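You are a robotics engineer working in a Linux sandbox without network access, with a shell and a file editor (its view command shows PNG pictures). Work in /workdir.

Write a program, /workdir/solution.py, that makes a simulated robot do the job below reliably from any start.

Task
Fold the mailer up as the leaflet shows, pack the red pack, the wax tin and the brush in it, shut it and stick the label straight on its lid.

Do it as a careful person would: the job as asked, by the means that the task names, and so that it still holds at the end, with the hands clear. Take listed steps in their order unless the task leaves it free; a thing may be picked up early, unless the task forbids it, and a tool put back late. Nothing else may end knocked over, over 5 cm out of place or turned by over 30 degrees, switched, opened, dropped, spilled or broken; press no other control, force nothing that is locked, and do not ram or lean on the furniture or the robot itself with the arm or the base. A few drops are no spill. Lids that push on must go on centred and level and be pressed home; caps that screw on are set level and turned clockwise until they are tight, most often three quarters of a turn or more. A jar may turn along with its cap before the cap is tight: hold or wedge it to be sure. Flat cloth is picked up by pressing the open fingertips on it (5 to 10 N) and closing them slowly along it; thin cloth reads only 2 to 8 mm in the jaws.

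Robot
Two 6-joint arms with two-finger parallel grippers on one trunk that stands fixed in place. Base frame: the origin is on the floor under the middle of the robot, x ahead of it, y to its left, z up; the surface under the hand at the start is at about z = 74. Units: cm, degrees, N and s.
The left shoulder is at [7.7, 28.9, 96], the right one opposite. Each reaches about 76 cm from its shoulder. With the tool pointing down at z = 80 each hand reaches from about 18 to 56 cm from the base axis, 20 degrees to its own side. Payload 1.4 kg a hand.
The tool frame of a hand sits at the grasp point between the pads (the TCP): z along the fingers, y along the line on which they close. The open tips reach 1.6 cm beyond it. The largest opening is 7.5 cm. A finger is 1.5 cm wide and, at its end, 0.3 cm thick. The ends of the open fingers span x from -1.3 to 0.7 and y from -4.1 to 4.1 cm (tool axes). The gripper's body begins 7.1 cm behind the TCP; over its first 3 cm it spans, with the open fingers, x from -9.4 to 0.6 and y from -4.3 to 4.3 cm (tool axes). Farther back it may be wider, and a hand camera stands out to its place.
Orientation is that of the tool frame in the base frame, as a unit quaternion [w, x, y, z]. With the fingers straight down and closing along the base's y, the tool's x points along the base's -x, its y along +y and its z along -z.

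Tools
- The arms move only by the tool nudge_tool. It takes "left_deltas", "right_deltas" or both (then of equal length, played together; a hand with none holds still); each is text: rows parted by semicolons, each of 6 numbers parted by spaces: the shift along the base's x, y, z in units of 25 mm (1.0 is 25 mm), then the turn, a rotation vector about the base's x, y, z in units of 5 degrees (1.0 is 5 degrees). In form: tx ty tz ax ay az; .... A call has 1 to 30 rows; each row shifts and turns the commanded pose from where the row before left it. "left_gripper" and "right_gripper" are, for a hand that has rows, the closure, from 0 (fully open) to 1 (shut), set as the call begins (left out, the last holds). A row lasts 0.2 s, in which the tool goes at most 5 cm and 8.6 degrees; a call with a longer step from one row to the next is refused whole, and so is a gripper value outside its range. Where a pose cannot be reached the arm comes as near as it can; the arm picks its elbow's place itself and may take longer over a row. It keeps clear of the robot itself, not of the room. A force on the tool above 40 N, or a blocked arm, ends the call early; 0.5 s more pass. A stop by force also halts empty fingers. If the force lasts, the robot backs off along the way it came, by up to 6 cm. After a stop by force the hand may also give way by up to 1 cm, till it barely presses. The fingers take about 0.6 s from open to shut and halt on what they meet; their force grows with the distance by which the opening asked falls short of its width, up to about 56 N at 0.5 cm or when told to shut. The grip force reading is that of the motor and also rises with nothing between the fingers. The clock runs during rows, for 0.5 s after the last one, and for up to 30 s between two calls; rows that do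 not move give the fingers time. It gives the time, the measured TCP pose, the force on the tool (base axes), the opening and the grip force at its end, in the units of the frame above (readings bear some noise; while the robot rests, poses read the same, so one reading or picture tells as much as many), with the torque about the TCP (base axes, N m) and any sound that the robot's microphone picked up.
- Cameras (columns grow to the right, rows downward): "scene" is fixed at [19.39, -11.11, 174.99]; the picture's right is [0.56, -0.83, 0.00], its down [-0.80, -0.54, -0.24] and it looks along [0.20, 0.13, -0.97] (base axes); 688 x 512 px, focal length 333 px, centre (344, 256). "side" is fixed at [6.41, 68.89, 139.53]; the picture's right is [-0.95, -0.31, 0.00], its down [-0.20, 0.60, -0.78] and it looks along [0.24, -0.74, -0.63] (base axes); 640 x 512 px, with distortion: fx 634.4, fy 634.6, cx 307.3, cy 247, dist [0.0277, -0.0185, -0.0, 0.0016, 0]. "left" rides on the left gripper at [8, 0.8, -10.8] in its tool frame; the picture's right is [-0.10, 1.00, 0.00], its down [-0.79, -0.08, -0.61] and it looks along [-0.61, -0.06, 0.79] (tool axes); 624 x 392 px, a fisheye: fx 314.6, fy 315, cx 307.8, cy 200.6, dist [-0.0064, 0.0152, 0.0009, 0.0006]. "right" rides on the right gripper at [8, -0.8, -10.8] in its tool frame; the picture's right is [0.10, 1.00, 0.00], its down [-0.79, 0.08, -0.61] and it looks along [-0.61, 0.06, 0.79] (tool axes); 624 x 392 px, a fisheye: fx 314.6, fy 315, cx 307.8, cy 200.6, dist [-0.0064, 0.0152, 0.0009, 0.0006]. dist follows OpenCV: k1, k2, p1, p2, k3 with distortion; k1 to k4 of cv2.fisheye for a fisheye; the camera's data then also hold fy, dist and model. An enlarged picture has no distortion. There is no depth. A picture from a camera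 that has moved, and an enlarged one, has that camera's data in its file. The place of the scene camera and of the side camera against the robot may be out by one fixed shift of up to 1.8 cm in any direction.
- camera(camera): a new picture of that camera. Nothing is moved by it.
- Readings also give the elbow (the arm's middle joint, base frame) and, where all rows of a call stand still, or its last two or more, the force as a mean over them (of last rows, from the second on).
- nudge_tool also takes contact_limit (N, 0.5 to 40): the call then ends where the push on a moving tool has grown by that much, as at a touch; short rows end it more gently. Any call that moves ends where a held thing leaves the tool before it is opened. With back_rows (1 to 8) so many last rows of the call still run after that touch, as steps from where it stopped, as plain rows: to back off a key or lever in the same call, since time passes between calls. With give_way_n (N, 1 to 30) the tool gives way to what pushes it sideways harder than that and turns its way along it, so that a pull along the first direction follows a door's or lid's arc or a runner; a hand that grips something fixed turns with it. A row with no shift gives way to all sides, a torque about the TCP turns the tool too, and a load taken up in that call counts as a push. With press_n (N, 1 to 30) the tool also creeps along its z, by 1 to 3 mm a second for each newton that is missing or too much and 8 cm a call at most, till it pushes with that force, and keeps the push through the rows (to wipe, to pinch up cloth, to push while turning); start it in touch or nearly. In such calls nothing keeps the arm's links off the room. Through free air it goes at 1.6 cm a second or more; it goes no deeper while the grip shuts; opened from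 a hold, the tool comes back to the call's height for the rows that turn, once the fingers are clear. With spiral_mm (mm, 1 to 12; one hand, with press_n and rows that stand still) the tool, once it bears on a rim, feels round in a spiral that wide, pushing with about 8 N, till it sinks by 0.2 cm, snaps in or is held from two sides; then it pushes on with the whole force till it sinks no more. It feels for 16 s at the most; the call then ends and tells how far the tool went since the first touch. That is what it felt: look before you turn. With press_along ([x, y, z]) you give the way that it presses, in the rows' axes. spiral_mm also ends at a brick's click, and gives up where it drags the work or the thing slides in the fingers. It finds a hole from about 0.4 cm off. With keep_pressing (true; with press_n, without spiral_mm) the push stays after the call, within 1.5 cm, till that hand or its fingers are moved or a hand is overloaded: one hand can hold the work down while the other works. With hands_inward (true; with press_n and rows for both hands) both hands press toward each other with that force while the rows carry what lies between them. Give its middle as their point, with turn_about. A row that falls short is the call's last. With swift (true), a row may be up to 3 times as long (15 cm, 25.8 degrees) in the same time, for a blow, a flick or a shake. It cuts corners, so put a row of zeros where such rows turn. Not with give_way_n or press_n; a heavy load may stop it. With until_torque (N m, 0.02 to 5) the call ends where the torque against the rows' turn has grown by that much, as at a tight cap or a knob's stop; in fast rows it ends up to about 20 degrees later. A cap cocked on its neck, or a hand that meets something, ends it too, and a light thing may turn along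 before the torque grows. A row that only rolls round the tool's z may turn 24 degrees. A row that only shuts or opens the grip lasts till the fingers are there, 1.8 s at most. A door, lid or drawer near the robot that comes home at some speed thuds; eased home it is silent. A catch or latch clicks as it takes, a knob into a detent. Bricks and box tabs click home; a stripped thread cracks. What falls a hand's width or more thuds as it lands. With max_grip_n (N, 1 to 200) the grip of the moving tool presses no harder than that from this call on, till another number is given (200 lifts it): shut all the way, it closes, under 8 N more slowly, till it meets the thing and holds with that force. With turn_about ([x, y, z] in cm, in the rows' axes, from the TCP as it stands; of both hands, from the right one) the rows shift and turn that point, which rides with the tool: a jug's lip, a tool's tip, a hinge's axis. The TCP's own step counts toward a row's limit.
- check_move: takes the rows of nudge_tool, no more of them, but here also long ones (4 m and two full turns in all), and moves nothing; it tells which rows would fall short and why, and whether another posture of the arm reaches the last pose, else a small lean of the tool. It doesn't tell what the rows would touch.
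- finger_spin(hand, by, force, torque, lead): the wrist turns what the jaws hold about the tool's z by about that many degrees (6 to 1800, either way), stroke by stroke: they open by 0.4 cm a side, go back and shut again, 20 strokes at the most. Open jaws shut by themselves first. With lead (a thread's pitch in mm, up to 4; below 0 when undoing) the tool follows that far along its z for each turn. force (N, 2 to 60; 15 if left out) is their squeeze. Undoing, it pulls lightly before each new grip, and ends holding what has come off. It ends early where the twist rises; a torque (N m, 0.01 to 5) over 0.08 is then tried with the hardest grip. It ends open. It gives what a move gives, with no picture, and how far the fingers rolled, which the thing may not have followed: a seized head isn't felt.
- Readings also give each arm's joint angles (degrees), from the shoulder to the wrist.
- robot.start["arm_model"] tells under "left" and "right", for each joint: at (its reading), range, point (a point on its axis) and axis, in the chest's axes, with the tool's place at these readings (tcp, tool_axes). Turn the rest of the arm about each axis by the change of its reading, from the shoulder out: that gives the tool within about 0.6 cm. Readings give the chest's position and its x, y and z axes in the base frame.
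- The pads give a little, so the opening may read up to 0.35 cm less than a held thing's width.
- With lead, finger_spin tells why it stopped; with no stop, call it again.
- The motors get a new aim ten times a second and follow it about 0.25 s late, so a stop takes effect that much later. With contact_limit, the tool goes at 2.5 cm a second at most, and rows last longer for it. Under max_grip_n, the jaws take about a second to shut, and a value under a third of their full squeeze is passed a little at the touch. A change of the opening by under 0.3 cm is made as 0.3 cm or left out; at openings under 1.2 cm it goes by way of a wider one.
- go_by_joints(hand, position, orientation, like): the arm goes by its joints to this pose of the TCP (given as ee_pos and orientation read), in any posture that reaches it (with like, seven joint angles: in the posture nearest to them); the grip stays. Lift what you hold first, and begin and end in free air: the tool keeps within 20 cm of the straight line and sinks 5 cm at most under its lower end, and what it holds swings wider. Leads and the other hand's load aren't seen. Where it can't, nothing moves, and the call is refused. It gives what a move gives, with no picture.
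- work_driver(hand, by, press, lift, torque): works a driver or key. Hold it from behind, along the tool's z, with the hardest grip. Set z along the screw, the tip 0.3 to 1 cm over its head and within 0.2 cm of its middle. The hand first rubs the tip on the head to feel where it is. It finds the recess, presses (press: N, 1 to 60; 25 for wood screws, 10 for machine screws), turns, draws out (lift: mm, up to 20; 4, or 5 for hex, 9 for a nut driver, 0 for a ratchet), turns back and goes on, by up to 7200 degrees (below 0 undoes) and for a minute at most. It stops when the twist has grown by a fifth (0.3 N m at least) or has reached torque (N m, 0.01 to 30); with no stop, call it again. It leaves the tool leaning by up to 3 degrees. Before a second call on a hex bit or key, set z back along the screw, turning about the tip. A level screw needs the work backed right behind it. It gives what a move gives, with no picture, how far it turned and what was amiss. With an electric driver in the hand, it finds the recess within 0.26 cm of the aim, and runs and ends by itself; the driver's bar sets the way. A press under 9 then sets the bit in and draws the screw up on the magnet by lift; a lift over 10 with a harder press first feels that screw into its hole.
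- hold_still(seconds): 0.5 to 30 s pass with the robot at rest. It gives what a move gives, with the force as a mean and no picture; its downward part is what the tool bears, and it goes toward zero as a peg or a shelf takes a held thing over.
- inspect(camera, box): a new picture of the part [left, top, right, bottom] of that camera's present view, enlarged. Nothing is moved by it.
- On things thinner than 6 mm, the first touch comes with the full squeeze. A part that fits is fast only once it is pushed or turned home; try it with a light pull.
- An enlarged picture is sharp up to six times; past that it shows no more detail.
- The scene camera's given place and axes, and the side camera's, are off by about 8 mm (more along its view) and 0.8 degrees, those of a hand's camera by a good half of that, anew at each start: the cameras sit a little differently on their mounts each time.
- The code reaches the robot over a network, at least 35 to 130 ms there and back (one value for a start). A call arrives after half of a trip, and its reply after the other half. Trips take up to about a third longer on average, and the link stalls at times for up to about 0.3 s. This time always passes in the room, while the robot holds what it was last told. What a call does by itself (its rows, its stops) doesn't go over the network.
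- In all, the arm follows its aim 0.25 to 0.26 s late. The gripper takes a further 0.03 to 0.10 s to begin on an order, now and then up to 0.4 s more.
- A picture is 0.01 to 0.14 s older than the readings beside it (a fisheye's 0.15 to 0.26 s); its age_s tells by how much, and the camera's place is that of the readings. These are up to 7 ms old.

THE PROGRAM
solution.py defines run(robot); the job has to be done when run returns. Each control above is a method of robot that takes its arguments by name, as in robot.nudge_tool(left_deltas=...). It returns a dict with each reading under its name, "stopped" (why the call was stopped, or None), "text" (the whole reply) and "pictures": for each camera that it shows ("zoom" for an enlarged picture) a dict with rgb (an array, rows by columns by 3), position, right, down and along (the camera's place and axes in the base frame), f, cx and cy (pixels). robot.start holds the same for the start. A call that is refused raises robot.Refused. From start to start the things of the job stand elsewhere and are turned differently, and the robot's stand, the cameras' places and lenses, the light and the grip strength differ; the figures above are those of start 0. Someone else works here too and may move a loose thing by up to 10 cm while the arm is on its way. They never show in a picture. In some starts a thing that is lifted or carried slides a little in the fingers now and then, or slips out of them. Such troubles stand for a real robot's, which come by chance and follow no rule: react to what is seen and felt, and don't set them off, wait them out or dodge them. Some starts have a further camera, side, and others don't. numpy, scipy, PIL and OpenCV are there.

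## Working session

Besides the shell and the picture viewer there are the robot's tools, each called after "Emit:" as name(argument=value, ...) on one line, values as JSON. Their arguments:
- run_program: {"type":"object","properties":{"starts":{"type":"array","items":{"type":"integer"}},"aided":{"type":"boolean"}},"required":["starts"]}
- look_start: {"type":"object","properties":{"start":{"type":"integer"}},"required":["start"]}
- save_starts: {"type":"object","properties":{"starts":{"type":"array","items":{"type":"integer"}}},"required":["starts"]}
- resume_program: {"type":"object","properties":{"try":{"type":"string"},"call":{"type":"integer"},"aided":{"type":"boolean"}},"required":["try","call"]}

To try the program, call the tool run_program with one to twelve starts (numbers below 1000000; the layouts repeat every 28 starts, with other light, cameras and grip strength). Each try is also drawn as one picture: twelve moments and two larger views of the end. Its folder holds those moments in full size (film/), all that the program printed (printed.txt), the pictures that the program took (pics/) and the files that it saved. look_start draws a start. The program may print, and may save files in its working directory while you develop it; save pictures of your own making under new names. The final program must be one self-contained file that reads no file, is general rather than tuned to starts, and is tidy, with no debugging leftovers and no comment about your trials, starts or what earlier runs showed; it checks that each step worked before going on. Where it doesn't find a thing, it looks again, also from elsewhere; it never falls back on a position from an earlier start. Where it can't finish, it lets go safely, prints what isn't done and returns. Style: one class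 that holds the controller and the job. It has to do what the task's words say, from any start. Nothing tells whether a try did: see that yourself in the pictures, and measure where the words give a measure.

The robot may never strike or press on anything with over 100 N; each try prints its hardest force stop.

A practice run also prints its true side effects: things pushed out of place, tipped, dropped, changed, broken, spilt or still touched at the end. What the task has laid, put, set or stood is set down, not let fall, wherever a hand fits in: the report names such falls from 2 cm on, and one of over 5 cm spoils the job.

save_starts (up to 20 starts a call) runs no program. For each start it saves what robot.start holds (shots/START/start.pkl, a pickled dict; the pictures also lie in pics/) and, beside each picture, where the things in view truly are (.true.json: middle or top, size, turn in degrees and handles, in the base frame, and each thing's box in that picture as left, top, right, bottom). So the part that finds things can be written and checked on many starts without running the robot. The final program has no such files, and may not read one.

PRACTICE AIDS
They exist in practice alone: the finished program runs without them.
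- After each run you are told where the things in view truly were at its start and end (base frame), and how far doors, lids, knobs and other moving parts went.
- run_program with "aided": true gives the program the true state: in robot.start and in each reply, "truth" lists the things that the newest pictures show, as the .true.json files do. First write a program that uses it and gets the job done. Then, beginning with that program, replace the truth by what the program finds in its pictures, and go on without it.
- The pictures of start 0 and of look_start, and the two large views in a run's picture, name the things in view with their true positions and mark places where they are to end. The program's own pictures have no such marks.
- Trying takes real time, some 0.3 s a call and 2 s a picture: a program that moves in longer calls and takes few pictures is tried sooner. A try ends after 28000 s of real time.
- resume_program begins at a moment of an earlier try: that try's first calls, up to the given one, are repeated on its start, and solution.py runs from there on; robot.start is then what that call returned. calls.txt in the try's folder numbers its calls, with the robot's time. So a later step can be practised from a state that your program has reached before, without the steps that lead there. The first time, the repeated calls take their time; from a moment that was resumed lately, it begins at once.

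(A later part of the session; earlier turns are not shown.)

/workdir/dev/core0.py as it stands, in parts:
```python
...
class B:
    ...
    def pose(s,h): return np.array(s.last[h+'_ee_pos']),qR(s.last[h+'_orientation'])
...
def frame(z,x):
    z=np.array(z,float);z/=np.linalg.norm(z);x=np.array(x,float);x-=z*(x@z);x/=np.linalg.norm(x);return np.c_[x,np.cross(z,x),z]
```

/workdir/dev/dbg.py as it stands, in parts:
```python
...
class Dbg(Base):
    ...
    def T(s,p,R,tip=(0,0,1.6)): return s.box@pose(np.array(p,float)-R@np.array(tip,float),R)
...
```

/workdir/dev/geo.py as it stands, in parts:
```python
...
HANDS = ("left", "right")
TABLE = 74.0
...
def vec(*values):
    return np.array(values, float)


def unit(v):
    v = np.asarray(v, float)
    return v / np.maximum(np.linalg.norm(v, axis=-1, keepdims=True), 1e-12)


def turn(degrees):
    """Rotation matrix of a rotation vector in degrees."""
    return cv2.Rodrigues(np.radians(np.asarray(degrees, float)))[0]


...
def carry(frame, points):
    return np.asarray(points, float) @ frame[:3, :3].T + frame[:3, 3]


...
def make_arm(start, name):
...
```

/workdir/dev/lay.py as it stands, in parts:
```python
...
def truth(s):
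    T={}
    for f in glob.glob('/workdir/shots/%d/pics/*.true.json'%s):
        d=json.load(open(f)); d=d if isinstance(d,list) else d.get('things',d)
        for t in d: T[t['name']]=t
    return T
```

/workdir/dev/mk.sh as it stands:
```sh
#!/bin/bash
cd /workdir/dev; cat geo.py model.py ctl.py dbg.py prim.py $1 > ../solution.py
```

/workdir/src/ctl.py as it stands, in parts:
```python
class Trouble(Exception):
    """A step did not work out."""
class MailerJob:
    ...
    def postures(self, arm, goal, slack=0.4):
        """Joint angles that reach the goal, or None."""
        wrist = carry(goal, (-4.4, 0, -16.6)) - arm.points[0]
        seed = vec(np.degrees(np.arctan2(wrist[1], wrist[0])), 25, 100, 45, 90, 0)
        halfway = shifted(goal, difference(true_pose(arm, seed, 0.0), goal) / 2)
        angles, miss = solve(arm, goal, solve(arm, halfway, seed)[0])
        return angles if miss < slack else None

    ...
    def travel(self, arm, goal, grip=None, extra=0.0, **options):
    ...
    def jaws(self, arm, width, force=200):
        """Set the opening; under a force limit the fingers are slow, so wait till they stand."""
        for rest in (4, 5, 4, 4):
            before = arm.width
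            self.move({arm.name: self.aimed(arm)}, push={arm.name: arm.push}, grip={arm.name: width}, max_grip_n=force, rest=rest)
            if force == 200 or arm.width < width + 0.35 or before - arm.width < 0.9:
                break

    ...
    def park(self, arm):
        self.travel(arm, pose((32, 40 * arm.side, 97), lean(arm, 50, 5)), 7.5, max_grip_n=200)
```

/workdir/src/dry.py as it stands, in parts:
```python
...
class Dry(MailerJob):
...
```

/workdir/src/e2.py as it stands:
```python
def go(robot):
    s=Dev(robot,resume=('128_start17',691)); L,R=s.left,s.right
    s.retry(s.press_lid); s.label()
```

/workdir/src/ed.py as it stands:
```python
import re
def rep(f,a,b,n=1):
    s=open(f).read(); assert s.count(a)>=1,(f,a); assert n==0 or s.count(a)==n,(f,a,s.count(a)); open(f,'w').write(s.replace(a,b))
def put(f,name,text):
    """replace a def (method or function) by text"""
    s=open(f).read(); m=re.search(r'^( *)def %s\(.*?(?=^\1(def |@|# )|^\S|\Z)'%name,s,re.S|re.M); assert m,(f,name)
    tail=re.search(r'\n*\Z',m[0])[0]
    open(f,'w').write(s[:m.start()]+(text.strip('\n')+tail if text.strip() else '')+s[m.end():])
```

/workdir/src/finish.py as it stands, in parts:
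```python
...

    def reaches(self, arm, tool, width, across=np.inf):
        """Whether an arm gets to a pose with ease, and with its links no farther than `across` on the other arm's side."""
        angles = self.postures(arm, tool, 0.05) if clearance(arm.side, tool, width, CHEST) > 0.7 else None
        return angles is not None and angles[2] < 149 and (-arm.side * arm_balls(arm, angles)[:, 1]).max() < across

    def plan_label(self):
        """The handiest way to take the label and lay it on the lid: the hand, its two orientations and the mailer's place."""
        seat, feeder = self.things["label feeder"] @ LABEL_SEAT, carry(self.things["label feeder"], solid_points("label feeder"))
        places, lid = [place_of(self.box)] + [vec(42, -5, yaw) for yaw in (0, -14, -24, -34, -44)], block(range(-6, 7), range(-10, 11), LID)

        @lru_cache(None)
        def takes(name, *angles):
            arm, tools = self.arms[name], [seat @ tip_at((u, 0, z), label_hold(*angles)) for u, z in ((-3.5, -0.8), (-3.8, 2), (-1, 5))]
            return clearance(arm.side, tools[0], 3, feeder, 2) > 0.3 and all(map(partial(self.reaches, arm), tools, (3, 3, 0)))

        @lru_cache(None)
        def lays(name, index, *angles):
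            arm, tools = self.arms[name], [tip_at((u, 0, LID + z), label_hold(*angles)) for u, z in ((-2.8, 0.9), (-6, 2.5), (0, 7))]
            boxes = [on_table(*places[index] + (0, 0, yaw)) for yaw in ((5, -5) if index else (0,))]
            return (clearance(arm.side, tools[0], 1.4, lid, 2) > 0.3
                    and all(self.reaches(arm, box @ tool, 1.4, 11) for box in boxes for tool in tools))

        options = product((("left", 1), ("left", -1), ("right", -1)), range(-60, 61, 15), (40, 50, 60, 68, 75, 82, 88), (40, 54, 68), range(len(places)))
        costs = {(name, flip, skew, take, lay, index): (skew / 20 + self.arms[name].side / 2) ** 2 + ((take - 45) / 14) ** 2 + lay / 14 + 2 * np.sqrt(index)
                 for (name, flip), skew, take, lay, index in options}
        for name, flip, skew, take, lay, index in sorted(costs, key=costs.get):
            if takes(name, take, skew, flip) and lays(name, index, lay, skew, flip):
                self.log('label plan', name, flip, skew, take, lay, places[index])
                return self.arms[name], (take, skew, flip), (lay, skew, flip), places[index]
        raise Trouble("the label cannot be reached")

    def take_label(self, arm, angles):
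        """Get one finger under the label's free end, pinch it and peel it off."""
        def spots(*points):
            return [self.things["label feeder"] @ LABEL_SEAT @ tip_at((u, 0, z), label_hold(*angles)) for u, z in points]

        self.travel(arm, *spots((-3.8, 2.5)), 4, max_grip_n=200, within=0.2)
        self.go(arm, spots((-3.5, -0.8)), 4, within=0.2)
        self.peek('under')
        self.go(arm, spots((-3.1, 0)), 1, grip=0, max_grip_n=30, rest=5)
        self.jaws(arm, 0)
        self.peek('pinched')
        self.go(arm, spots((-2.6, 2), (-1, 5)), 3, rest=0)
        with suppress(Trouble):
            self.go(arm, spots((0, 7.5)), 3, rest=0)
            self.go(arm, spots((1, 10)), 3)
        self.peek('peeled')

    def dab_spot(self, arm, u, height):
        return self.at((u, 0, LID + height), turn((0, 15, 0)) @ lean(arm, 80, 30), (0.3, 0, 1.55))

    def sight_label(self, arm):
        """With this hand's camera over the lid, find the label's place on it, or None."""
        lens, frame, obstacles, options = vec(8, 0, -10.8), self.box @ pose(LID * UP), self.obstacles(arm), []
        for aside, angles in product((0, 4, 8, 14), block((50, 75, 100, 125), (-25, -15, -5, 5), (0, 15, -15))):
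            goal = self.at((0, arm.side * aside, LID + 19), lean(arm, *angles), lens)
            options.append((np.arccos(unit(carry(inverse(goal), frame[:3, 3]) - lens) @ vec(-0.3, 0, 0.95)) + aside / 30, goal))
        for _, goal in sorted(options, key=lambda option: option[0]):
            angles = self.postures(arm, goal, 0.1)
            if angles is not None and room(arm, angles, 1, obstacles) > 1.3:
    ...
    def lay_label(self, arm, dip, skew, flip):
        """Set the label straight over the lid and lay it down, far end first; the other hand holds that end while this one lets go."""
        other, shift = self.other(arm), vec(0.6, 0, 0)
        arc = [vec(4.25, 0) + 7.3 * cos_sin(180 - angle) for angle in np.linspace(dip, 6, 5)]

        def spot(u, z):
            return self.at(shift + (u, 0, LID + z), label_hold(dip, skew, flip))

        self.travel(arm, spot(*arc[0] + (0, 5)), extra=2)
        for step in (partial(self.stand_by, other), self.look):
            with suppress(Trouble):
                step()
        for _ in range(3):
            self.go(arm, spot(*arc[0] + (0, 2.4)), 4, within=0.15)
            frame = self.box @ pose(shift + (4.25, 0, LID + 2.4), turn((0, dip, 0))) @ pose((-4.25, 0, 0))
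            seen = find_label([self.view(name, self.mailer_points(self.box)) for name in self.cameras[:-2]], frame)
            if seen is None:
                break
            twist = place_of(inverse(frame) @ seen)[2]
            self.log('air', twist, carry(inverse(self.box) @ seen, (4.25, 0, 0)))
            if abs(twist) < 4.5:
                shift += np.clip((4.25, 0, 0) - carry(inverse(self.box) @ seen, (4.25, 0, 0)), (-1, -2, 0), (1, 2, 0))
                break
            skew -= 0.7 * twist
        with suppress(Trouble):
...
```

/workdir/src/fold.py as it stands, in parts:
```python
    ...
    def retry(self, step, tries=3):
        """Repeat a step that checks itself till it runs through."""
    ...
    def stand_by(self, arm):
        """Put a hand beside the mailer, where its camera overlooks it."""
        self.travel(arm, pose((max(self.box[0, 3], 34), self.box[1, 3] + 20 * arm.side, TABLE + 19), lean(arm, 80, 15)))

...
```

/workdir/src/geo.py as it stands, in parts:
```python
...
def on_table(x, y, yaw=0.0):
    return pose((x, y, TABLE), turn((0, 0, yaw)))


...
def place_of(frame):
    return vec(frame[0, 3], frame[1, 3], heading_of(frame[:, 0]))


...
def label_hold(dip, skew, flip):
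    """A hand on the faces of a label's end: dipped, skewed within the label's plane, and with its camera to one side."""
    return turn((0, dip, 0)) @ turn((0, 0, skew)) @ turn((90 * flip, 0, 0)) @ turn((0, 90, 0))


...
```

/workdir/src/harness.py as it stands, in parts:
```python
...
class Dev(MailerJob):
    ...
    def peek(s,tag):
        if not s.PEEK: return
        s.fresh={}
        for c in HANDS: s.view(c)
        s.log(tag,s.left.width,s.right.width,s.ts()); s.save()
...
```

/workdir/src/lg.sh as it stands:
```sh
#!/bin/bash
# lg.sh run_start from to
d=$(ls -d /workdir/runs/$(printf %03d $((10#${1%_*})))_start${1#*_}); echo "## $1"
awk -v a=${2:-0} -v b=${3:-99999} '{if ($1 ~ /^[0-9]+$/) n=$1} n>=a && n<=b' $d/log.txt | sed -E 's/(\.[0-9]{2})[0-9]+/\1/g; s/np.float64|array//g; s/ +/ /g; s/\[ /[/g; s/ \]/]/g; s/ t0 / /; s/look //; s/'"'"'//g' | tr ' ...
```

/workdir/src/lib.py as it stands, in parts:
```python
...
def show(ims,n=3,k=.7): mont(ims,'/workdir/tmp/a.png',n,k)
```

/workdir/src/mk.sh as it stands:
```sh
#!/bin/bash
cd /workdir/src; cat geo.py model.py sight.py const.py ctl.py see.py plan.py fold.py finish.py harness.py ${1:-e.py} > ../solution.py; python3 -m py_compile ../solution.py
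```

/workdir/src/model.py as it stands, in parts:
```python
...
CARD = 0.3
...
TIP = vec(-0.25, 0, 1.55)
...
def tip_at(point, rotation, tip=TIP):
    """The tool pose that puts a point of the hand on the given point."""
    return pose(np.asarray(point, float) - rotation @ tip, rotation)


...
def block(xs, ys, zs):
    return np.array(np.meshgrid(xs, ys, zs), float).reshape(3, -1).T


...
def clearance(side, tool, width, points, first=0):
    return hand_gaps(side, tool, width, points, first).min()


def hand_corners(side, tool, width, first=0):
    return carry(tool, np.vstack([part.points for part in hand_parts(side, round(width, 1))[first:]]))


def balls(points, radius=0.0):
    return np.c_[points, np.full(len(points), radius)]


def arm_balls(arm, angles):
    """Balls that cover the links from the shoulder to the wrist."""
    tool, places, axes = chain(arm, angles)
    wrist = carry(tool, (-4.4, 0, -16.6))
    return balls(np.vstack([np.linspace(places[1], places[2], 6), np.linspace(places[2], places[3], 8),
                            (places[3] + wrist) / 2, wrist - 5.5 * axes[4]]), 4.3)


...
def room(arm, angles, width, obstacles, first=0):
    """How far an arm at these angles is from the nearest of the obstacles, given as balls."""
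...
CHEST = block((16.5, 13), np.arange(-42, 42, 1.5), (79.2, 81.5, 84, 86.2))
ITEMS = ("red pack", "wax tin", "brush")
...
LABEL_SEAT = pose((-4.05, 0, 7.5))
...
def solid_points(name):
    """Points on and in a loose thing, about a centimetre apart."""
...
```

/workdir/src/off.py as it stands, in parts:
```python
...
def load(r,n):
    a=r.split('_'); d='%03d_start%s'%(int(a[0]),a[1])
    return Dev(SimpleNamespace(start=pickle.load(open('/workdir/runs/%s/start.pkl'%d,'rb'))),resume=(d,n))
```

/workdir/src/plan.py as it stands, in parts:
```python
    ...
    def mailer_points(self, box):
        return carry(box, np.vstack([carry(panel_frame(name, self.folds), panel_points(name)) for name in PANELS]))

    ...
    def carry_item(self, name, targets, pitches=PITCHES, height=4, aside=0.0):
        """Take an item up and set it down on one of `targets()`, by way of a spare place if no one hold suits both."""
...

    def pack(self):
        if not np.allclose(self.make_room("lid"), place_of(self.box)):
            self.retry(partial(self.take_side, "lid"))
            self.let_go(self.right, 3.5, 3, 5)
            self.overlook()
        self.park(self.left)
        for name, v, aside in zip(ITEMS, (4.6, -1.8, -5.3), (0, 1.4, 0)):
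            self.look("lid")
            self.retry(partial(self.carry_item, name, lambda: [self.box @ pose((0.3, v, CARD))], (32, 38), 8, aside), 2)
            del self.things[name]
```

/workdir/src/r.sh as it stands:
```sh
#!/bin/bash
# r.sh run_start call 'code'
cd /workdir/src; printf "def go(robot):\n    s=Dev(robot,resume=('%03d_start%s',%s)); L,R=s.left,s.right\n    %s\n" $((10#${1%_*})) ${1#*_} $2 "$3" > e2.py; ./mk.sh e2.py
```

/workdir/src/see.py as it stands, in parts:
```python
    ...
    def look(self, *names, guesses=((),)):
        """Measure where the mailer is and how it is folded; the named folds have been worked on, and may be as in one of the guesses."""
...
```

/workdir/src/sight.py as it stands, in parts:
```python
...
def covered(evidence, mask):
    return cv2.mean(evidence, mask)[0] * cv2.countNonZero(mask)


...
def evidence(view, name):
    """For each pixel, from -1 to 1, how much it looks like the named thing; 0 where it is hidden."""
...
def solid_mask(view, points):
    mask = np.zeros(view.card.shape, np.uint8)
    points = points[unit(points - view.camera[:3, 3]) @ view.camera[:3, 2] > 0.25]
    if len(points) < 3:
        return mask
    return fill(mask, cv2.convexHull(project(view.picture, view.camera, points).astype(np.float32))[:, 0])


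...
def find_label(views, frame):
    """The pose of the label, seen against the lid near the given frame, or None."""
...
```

View /workdir/tmp/a.png

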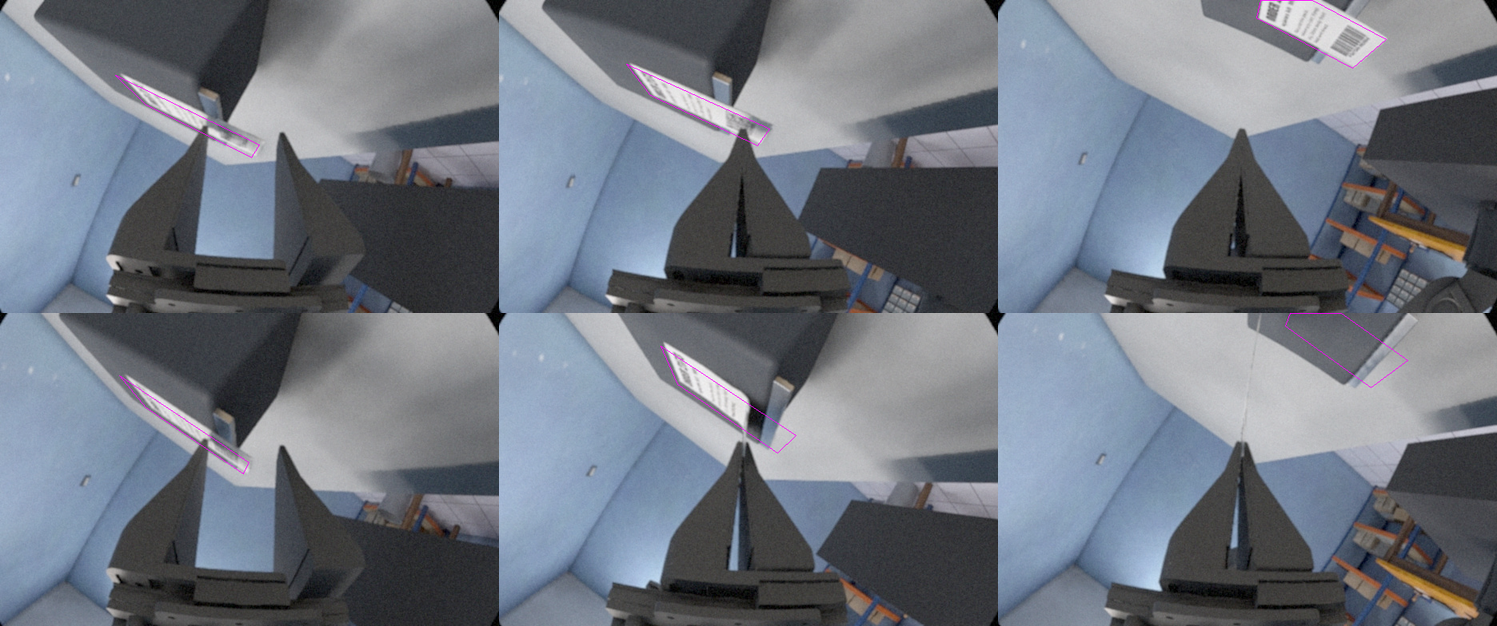

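```bash
cd /workdir/src && sed -i '1a import os' t22.py && sed -i '3,8d' t22.py && python3 t22.py 2>&1 | grep -v Warn; cat > t23.py <<'E'
from dry import *
sys.path.append('/workdir/dev'); from lay import truth
fr=lambda t:on_table(*t['centre'][:2],t['yaw']+90)
for n in (9,23,0):
    s=Dry(n,True); T=truth(n); F=fr(T['label'])@pose((4.05,0,0)); seat=F@LABEL_SEAT; feeder=carry(F,solid_points('label feeder')); print(n,place_of(seat))
    for name,flip in product(HANDS,(1,-1)):
        arm=s.arms[name]; o=[]
        for skew in range(-105,106,15):
            D=[]
            for dip in (0,20,40,50,60,68,75,82):
                tools=[seat @ tip_at((u, 0, z), label_hold(dip,skew,flip)) for u, z in ((-3.5, -0.8), (-3.8, 2), (-1, 5))]
                if clearance(arm.side, tools[0], 3, feeder, 2) > 0.3 and all(map(partial(s.reaches, arm), tools, (3, 3, 0))): D.append(dip)
            if D: o.append('%d:%d-%d'%(skew,D[0],D[-1]))
        print(' ',name,flip,*o)
E
python3 t23.py
```

```text
  S=pickle.load(open(rundir(r)+'/state%d.pkl'%[int(l.split()[0]) for l in open(rundir(r)+'/log.txt') if ' under ' in l][0],'rb')); t=S['truth']['label']
120_14 -4383/4383 -1218/4120 seat err [ 0.1 -0.4 -2.3] ray [-0.24  0.4   0.88] [-92.0, 54.0, 59.0]
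120_19 -4140/4151 seat err [ 0.2 -0.1 -1.9] ray [-0.22 -0.11  0.97] [-106.0, -111.0, -102.0]
128_12 -4292/4292 seat err [-0.2 -0.1  1.1] ray [0.   0.19 0.98] [2.2]
128_17 -4423/4423 2593/4449 -805/4705 73/4872 seat err [-0.2 -0.2 -1.7] ray [-0.11 -0.15  0.98] [-6.0, -1.5]
128_2 -4246/4246 seat err [ 0.1 -0.2  0.6] ray [-0.36 -0.03  0.93] [0.0]
128_20 -4429/4429 seat err [ 0.1 -0.   0.7] ray [-0.1   0.35  0.93] [-0.8]
129_17 -4321/4321 -3090/4768 seat err [-0.2 -0.1 -2.3] ray [-0.11 -0.15  0.98] [-1.5, 7.5, 6.0, 6.0]
130_0 -4502/4617 seat err [-0.1 -0.   0.5] ray [-0.23 -0.06  0.97] [-0.0]
130_1 -4386/4426 seat err [-0.1 -0.1  0.8] ray [-0.3   0.7   0.65] [16.5, -3.0]
130_13 -4266/4266 seat err [-0.2  0.1  0.2] ray [-0.15 -0.23  0.96] [0.0]
130_21 -4343/4343 seat err [-0.2 -0.1 -0.2] ray [-0.2   0.19  0.96] [2.3]
130_22 -4238/4239 seat err [-0.  -0.1  1. ] ray [-0.26 -0.13  0.96] [0.4]
130_23 3458/4017 3134/3594 3258/3679 -3965/3965 seat err [ 0.3 -0.  -1.2] ray [-0.18 -0.21  0.96] []
130_24 -4460/4460 seat err [-0.1  0.   0.5] ray [-0.03  0.46  0.89] [0.8]
130_25 -4104/4106 seat err [-0.  -0.2  0.6] ray [-0.28 -0.05  0.96] [0.0]
130_26 -4778/4778 seat err [ 0.1 -0.  -0.6] ray [-0.18  0.04  0.98] [-2.3]
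130_27 -4656/4656 seat err [ 0.1 -0.3 -1. ] ray [-0.21  0.03  0.98] [-1.5]
130_8 -4675/4675 seat err [-0.3  0.1  0.3] ray [ 0.05 -0.11  0.99] [-1.5]
9 [25.2 37.  20. ]
  left 1
  left -1
  right 1
  right -1
23 [29.  35.7 11. ]
  left 1 -30:82-82
  left -1 -30:68-68 -15:82-82
  right 1
  right -1 45:60-68 60:60-60
0 [38.3 32.6  2. ]
  left 1 -30:68-82 -15:75-82 0:75-82 15:68-82 30:60-68 45:40-40
  left -1 -45:20-40 -30:50-68 -15:68-82 0:68-82 15:75-82 30:68-82
  right 1 45:20-20
  right -1 30:40-40 45:40-68 60:0-60 75:0-40 90:0-20
```

```bash
cd /workdir/src && cat > t23.py <<'E'
from dry import *
sys.path.append('/workdir/dev'); from lay import truth
from multiprocessing import Pool
fr=lambda t:on_table(*t['centre'][:2],t['yaw']+90)
def one(n):
    s=Dry(n,True); T=truth(n); F=fr(T['label'])@pose((4.05,0,0)); seat=F@LABEL_SEAT; feeder=carry(F,solid_points('label feeder')); out='%d %s'%(n,place_of(seat))
    for name,flip in product(HANDS,(1,-1)):
        arm=s.arms[name]; o=[]
        for skew in range(-105,106,15):
            for tilt,az in product((20,30,40,50,60),(0,20,-20,40,-40,60,-60,80,-80)):
                if az*skew<0: continue
                R=turn((0,0,az))@turn((0,tilt,0))@turn((0,0,-az))@label_hold(0,skew,flip)
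                tools=[seat @ tip_at((u, 0, z), R) for u, z in ((-3.5, -0.8), (-3.8, 2), (-1, 5))]
                if clearance(arm.side, tools[0], 3, feeder, 2) > 0.3 and all(map(partial(s.reaches, arm), tools, (3, 3, 0))): o.append('%d:%d@%d'%(skew,tilt,az)); break
        out+='\n  %s %d '%(name,flip)+' '.join(o)
    return out
for o in Pool(2).map(one,(9,23,0,11,14,22)): print(o)
E
OMP_NUM_THREADS=1 python3 t23.py
```

```text
9 [25.2 37.  20. ]
  left 1 60:40@20
  left -1 
  right 1 60:40@20
  right -1 
23 [29.  35.7 11. ]
  left 1 45:60@20 60:40@20
  left -1 -60:40@-20 -45:60@-20
  right 1 45:40@40 60:40@20
  right -1 45:60@0 60:60@0 90:40@40
0 [38.3 32.6  2. ]
  left 1 30:60@0 45:30@0 60:20@40
  left -1 -60:20@-40 -45:20@0 -30:50@0
  right 1 30:40@40 45:20@0 60:20@40
  right -1 30:30@0 45:30@0 60:20@0 75:20@0 90:20@0
11 [39.4 39.2  3. ]
  left 1 30:60@20 45:50@20 60:20@40
  left -1 -60:20@-40 -45:20@0 -30:20@0 -15:50@0 0:60@0 45:60@20
  right 1 30:20@0 45:20@0 60:20@40
  right -1 60:20@0 75:20@0 90:20@0
14 [32.1 49.1 33. ]
  left 1 30:60@0 45:30@0 60:20@40
  left -1 -60:20@-40 -45:40@0 -30:50@0
  right 1 
  right -1 
22 [38.3 40.2 -2. ]
  left 1 45:60@20 60:40@20
  left -1 -60:20@-40 -45:20@0 -30:30@0 -15:40@0 0:60@0 60:60@20
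  right 1 45:20@0 60:20@40
  right -1 60:20@20 75:20@0 90:20@0
```

```bash
cd /workdir/src && cat > p_.py <<'E'
from ed import *
put('finish.py','take_label','''
    def take_label(self, arm, angles):
        """Lift the label's free end with one finger, close the other on it and peel it off."""
        seat, hold = self.things["label feeder"] @ LABEL_SEAT, label_hold(*angles)
        wide = np.clip(2 / abs(hold[2, 1]), 4, 7.5)

        def spots(width, *points):
            return [seat @ tip_at((u, 0, z), hold, TIP - (0, np.sign(hold[2, 1]) * width / 2, 0)) for u, z in points]

        for depth in (1.4, 1.8, 1.1):
            self.travel(arm, *spots(wide, (-5.3, 1.5)), wide, max_grip_n=200, within=0.2)
            self.go(arm, spots(wide, (-5.1, -depth)), 4, within=0.2)
            self.peek('under')
            self.go(arm, spots(wide, (-3.7, -depth), (-3.1, 0.2)), 2, rest=0)
            for width in np.linspace(wide, 0, int(wide) + 1)[1:]:
                self.go(arm, spots(width, (-3.1, 0.2)), 1, grip=width, rest=1)
            self.jaws(arm, 0)
            self.peek('pinched')
            self.go(arm, spots(0, (-2.6, 2), (-1, 5)), 3, rest=0)
            with suppress(Trouble):
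                self.go(arm, spots(0, (0, 7.5)), 3, rest=0)
                self.go(arm, spots(0, (1, 10)), 3)
            self.peek('peeled')
            view = self.view(arm.name)
            if covered(evidence(view, "label"), solid_mask(view, carry(seat, block((-1, 4), (-2.5, 2.5), 0)))) <= 0:
                return
        raise Trouble("the label does not come off the feeder")
''')
rep('finish.py','''            seen = find_label([self.view(name, self.mailer_points(self.box)) for name in self.cameras[:-2]], frame)
''','''            views = [self.view(name, self.mailer_points(self.box)) for name in self.cameras[:-2]]
            seen = find_label([view for view in views if unit((view.camera - frame)[:3, 3]) @ frame[:3, 2] > 0.45], frame)
''')
rep('plan.py','''        self.park(self.left)
        for name, v, aside in zip(ITEMS, (4.6, -1.8, -5.3), (0, 1.4, 0)):
            self.look("lid")
            self.retry(partial(self.carry_item, name, lambda: [self.box @ pose((0.3, v, CARD))], (32, 38), 8, aside), 2)
''','''        for name, v, aside in zip(ITEMS, (4.6, -1.8, -5.3), (0, 1.4, 0)):
            self.retry(partial(self.put_in, name, v, aside))
''')
rep('plan.py','''    def pack(self):
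''','''    def put_in(self, name, v, aside):
        self.stand_by(self.right)
        self.retry(partial(self.look, "lid"))
        self.park(self.left)
        self.carry_item(name, lambda: [self.box @ pose((0.3, v, CARD))], (32, 38), 8, aside)

    def pack(self):
''')
E
python3 p_.py; ./r.sh 130_23 840 's.label()'
```

```text
(no output)
```

Emit:
resume_program(try="130_start23", call=840, aided=true)

```text
start 23: the program ran to its end; ended at 1512 s after 82 calls; force stops 0; side effects: none; picture: runs/131_start23/film.png
truly, at the start (base frame, cm): mailer middle [29.3, 5.1, 74.1], turned -56.0 degrees; red pack middle [31.7, -28.8, 74.8], turned -30.0 degrees; mailer inside top [29.7, 5.4, 74.3], turned -56.0 degrees; wax tin middle [52.6, -10.0, 74.8], turned 54.0 degrees; brush middle [52.7, -21.7, 74.9], turned 120.0 degrees; label middle [29.0, 35.7, 81.5], turned -79.0 degrees; mailer right front ear middle [29.0, -9.7, 74.1], turned to -0.0 degrees (shut 90.0, open 0.0); mailer right wall top middle [38.7, -8.5, 74.1], turned to 0.0 degrees (shut 90.0, open 0.0); mailer right outer wall middle [36.7, -5.6, 74.1], turned to -0.0 degrees (shut 90.0, open 0.0); mailer right inner wall middle [40.6, -11.3, 74.1], turned to 0.0 degrees (shut 90.0, open 0.0); mailer front wall middle [22.1, 0.2, 74.1], turned to 0.0 degrees (shut 90.0, open 0.0); mailer left back ear middle [29.7, 19.9, 74.1], turned to 0.0 degrees (shut 90.0, open 0.0); mailer back wall middle [36.6, 10.1, 74.1], turned to -0.0 degrees (shut 90.0, open 0.0); mailer right back ear middle [43.3, 0.1, 74.1], turned to 0.0 degrees (shut 90.0, open 0.0); mailer left outer wall middle [22.0, 15.8, 74.1], turned to -0.0 degrees (shut 90.0, open 0.0); mailer left wall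 top middle [20.0, 18.7, 74.1], turned to 0.0 degrees (shut 90.0, open 0.0)
truly, at the end (base frame, cm): mailer middle [42.4, -6.8, 74.1], turned -91.0 degrees; red pack middle [42.5, -1.5, 75.1], turned -91.0 degrees; mailer inside top [42.8, -6.8, 74.3], turned -91.0 degrees; wax tin middle [42.3, -6.3, 75.1], turned 38.0 degrees; brush middle [42.3, -11.6, 75.2], turned 88.0 degrees; label middle [41.6, -6.8, 80.4], turned -91.0 degrees; mailer lid middle [42.4, -6.8, 80.2], turned to 91.3 degrees (shut 90.0, open 0.0); mailer front wall middle [36.7, -6.7, 77.3], turned to 89.2 degrees (shut 90.0, open 0.0); mailer tuck flap middle [37.0, -6.7, 77.2], turned to 88.3 degrees (shut 90.0, open 0.0); mailer right wall top middle [42.2, -16.3, 80.5], turned to 84.7 degrees (shut 90.0, open 0.0); mailer left wall top middle [42.5, 2.7, 80.5], turned to 80.1 degrees (shut 90.0, open 0.0); mailer right lid wing middle [42.3, -15.0, 78.0], turned to 103.3 degrees (shut 90.0, open 0.0); mailer back wall middle [48.0, -6.9, 77.3], turned to 91.1 degrees (shut 90.0, open 0.0); mailer right inner wall middle [42.2, -15.9, 77.4], turned to 94.6 degrees (shut 90.0, open 0.0); mailer right front ear middle [39.0, -16.2, 77.2], turned to 89.5 degrees (shut 90.0, open 0.0); mailer left lid wing middle [42.6, 1.6, 77.9], turned to 97.7 degrees (shut 90.0, open 0.0)
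truly, parts that move: mailer right front ear turns from 90 (shut) to 0 (open) degrees: -0 at the start, -41.9 to 172 on the way, 89.5 at the end; mailer right wall top turns from 90 (shut) to 0 (open) degrees: 0 at the start, 0 to 99.4 on the way, 84.7 at the end; mailer right outer wall turns from 90 (shut) to 0 (open) degrees: -0 at the start, -0.1 to 90.5 on the way, 89.6 at the end; mailer right inner wall turns from 90 (shut) to 0 (open) degrees: 0 at the start, 0 to 97.1 on the way, 94.6 at the end; mailer front wall turns from 90 (shut) to 0 (open) degrees: 0 at the start, 0 to 150.4 on the way, 89.2 at the end; mailer left back ear turns from 90 (shut) to 0 (open) degrees: 0 at the start, 0 to 168.2 on the way, 89.5 at the end; mailer back wall turns from 90 (shut) to 0 (open) degrees: -0 at the start, -0.1 to 91.8 on the way, 91.1 at the end; mailer right back ear turns from 90 (shut) to 0 (open) degrees: 0 at the start, 0 to 170 on the way, 89.5 at the end
{'nudge_tool': 143.2, 'camera': 9.2, 'inspect': 1.8, 'go_by_joints': 1.2} 6
```

```bash
cd /workdir/src && ./lg.sh 131_23 | cut -c1-1500
```

```text
## 131_23
842 label plan right -1 45 68 68 [41.74 -6.34 -0.79]|854 under 7.45 5.36 [41.9 -6.2 -0.1] |863 pinched 7.45 0.04 [41.9 -6.2 -0.1] |868 peeled 7.45 0.04 [41.9 -6.2 -0.1] |874 [41.9 -6.2 -0.1] |888 left it 0.0 1.4 [41.9 -6.2 -0.1] |897 [41.9 -6.2 -0.1] |922 label [-0.75 0. -1.5] 0.0|
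```

```bash
cd /workdir/src && ./mk.sh && cat > t23.py <<'E'
from dry import *
sys.path.append('/workdir/dev'); from lay import truth
from multiprocessing import Pool
fr=lambda t:on_table(*t['centre'][:2],t['yaw']+90)
def one(a):
    n,name,flip=a
    s=Dry(n,True); T=truth(n); F=fr(T['label'])@pose((4.05,0,0)); seat=F@LABEL_SEAT; feeder=carry(F,solid_points('label feeder'))
    arm=s.arms[name]; o=[]
    for skew in range(-90,91,10):
        best=[]
        for tilt,az in product((20,30,40,50,60,68,75),range(-60,61,15)):
            R=turn((0,0,az))@turn((0,tilt,0))@turn((0,0,-az))@label_hold(0,skew,flip); w=np.clip(2/abs(R[2,1]),3,7.5)
            tools=[(seat @ tip_at((u, 0, z), R, TIP-(0,flip*k/2,0)),k) for u, z,k in ((-5.1, -1.4,w), (-3.1, .2,0), (-1, 5,0))]
            g=[min(clearance(arm.side,t,k,feeder,2) for t,k in tools),min(clearance(arm.side,t,k,CHEST) for t,k in tools),min(hand_corners(arm.side,t,k)[:,2].min()-74 for t,k in tools)]
            if min(g)<.3: continue
            Q=[s.postures(arm,t,.05) for t,k in tools]
            if any(q is None for q in Q): continue
            j3=max(q[2] for q in Q); g.append(min(room(arm,q,0,balls(CHEST)) for q in Q))
            if j3<156 and g[-1]>0: best.append('%d@%d j%d g%.1f'%(tilt,az,j3,min(g)))
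        if best: o.append('%d: '%skew+', '.join(best[:4]))
    return '%s '%(a,)+' | '.join(o)
for o in Pool(2).map(one,list(product((9,),HANDS,(1,-1)))): print(o)
E
OMP_NUM_THREADS=1 python3 t23.py; python3 -c "
from lib import *
s=pickle.load(open('/workdir/shots/9/start.pkl','rb')); print(make_arm(s,'left').limits); show([cv2.resize(p['rgb'],(624,440)) for k,p in s['pictures'].items() if k in('scene','side')],2,1)"
```

```text
(9, 'left', 1) 30: 75@15 j151 g0.6, 75@30 j155 g0.6 | 40: 60@15 j153 g0.4, 68@15 j149 g0.7, 68@30 j154 g1.0, 75@0 j143 g0.3 | 50: 50@15 j146 g0.4, 50@30 j151 g0.5, 60@15 j144 g0.8, 60@30 j149 g1.2 | 60: 30@45 j142 g0.3, 30@60 j145 g0.5, 40@45 j146 g0.6, 40@60 j150 g0.8 | 70: 60@60 j145 g0.7, 68@60 j144 g0.9, 75@60 j142 g0.9
(9, 'left', -1) -70: 68@-60 j144 g0.6, 75@-60 j142 g0.9 | -60: 68@-45 j144 g0.6, 75@-45 j141 g0.7 | -50: 75@-45 j149 g0.3
(9, 'right', 1) 50: 50@30 j60 g0.5, 50@45 j49 g0.3 | 60: 30@45 j78 g0.3, 30@60 j77 g0.4, 40@45 j67 g0.6, 40@60 j64 g0.8
(9, 'right', -1) 50: 75@-15 j75 g0.4, 75@0 j49 g0.9 | 60: 68@0 j69 g0.4, 75@0 j63 g0.7 | 70: 68@0 j75 g0.5, 68@15 j54 g0.8, 75@0 j72 g0.5 | 80: 60@15 j68 g0.4, 60@30 j46 g0.6, 68@15 j60 g0.6, 75@15 j52 g0.5 | 90: 60@15 j68 g0.3, 60@30 j47 g0.5
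[[-144.  169.]
 [ -84.  114.]
 [   6.  171.]
 [ -84.   84.]
 [   6.  174.]
 [-114.  114.]]
```

View /workdir/tmp/a.png

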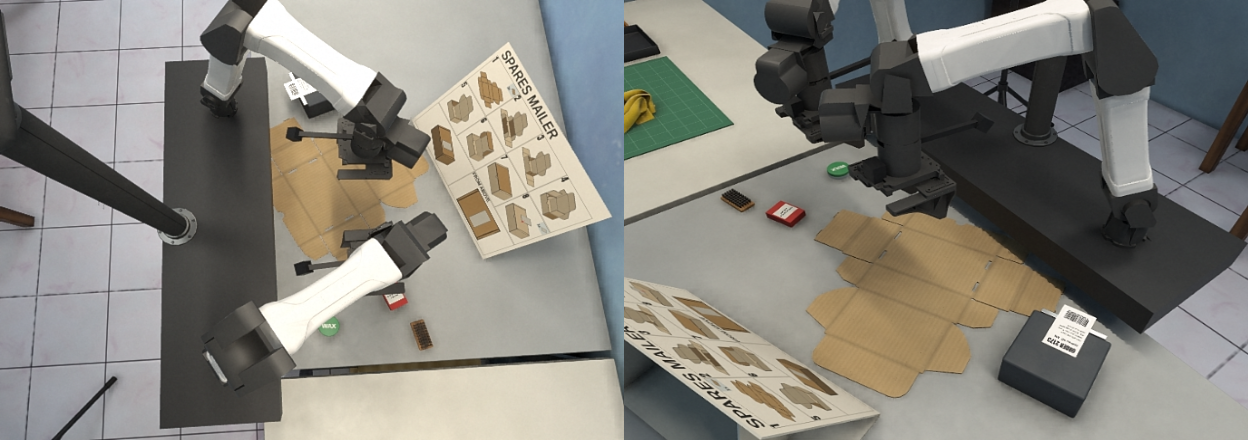

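```bash
cd /workdir/src && cat > p_.py <<'E'
from ed import *
put('finish.py','reaches','''
    def reaches(self, arm, tool, width, across=np.inf):
        """Whether an arm gets to a pose with ease, and with its links no farther than `across` on the other arm's side."""
        gap = min(clearance(arm.side, tool, width, CHEST), hand_corners(arm.side, tool, width)[:, 2].min() - TABLE)
        angles = self.postures(arm, tool, 0.05) if gap > 0.5 else None
        return angles is not None and angles[2] < 149 and (-arm.side * arm_balls(arm, angles)[:, 1]).max() < across

    def hook_spots(self, angles, width, *points):
        """Poses that put the lower fingertip at points along and above the label on its feeder."""
        seat, tip = self.things["label feeder"] @ LABEL_SEAT, TIP - (0, angles[2] * width / 2, 0)
        return [seat @ tip_at((u, 0, z), label_hold(*angles), tip) for u, z in points]
''')
rep('finish.py','''        seat, feeder = self.things["label feeder"] @ LABEL_SEAT, carry(self.things["label feeder"], solid_points("label feeder"))
''','''        feeder = carry(self.things["label feeder"], solid_points("label feeder"))
''')
rep('finish.py','''            arm, tools = self.arms[name], [seat @ tip_at((u, 0, z), label_hold(*angles)) for u, z in ((-3.5, -0.8), (-3.8, 2), (-1, 5))]
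            return clearance(arm.side, tools[0], 3, feeder, 2) > 0.3 and all(map(partial(self.reaches, arm), tools, (3, 3, 0)))
''','''            arm, wide = self.arms[name], LABEL_DIPS[angles[0]]
            tools = self.hook_spots(angles, wide, (-5.1, -1.4), (-3.7, -1.4)) + self.hook_spots(angles, 0, (-3.1, 0.2), (-1, 5))
            return all(clearance(arm.side, tool, width, feeder, 2) > 0.2 and self.reaches(arm, tool, width)
                       for tool, width in zip(tools, (wide, wide, 0, 0)))
''')
rep('finish.py','range(-60, 61, 15), (40, 50, 60, 68, 75, 82, 88), (40, 54, 68),','np.arange(-60, 61, 7.5), LABEL_DIPS, (40, 54, 68, 76),')
rep('finish.py','''        seat, hold = self.things["label feeder"] @ LABEL_SEAT, label_hold(*angles)
        wide = np.clip(2 / abs(hold[2, 1]), 4, 7.5)

        def spots(width, *points):
            return [seat @ tip_at((u, 0, z), hold, TIP - (0, np.sign(hold[2, 1]) * width / 2, 0)) for u, z in points]

''','''        seat, spots, wide = self.things["label feeder"] @ LABEL_SEAT, partial(self.hook_spots, angles), LABEL_DIPS[angles[0]]
''')
rep('finish.py','vec(0.6, 0, 0)','vec(1, 0, 0)')
open('const.py','a').write('''# How steeply a hand may dip to take the label, and how far it then opens.
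LABEL_DIPS = {40: 4, 50: 4, 60: 4, 68: 5.4, 75: 7.5}
''')
E
python3 p_.py; tail -3 const.py; ./mk.sh; time python3 t6.py l
```

```text
PITCHES = (-42, -33, -23, -12, -4, 5, 14, 23, 32, 42, 50)
# How steeply a hand may dip to take the label, and how far it then opens.
LABEL_DIPS = {40: 4, 50: 4, 60: 4, 68: 5.4, 75: 7.5}
True
0 r -1 30.0 40 54 0.0 | 1 l 1 -7.5 50 40 0.0 | 2 l 1 7.5 50 40 0.0 | 3 l 1 0.0 50 40 0.0 | 4 l -1 -22.5 40 40 -14.0 | 5 l -1 -22.5 40 40 -14.0 | 6 l 1 -7.5 40 40 0.0 | 7 l 1 7.5 50 40 0.0 | 8 r -1 30.0 50 54 0.0 | 9 r -1 52.5 75 76 0.0 | 10 l -1 -22.5 40 40 -14.0 | 11 l 1 -7.5 68 40 0.0 | 12 l 1 -7.5 40 40 0.0 | 13 l 1 -7.5 40 40 0.0 | 14 l 1 -7.5 68 40 0.0 | 15 l 1 -15.0 60 40 0.0 | 16 l 1 0.0 50 40 0.0 | 17 l 1 0.0 50 40 0.0 | 18 l 1 -7.5 50 40 0.0 | 19 l -1 -22.5 40 40 -14.0 | 20 l 1 -7.5 50 40 0.0 | 21 l 1 -7.5 50 40 0.0 | 22 l 1 -7.5 68 40 0.0 | 23 r -1 37.5 60 68 0.0 | 24 l 1 -7.5 40 40 0.0 | 25 l -1 -22.5 40 40 -14.0 | 26 l 1 0.0 40 40 0.0 | 27 r -1 7.5 40 40 0.0 | 
real	0m20.665s
user	0m20.680s
sys	0m0.069s
```

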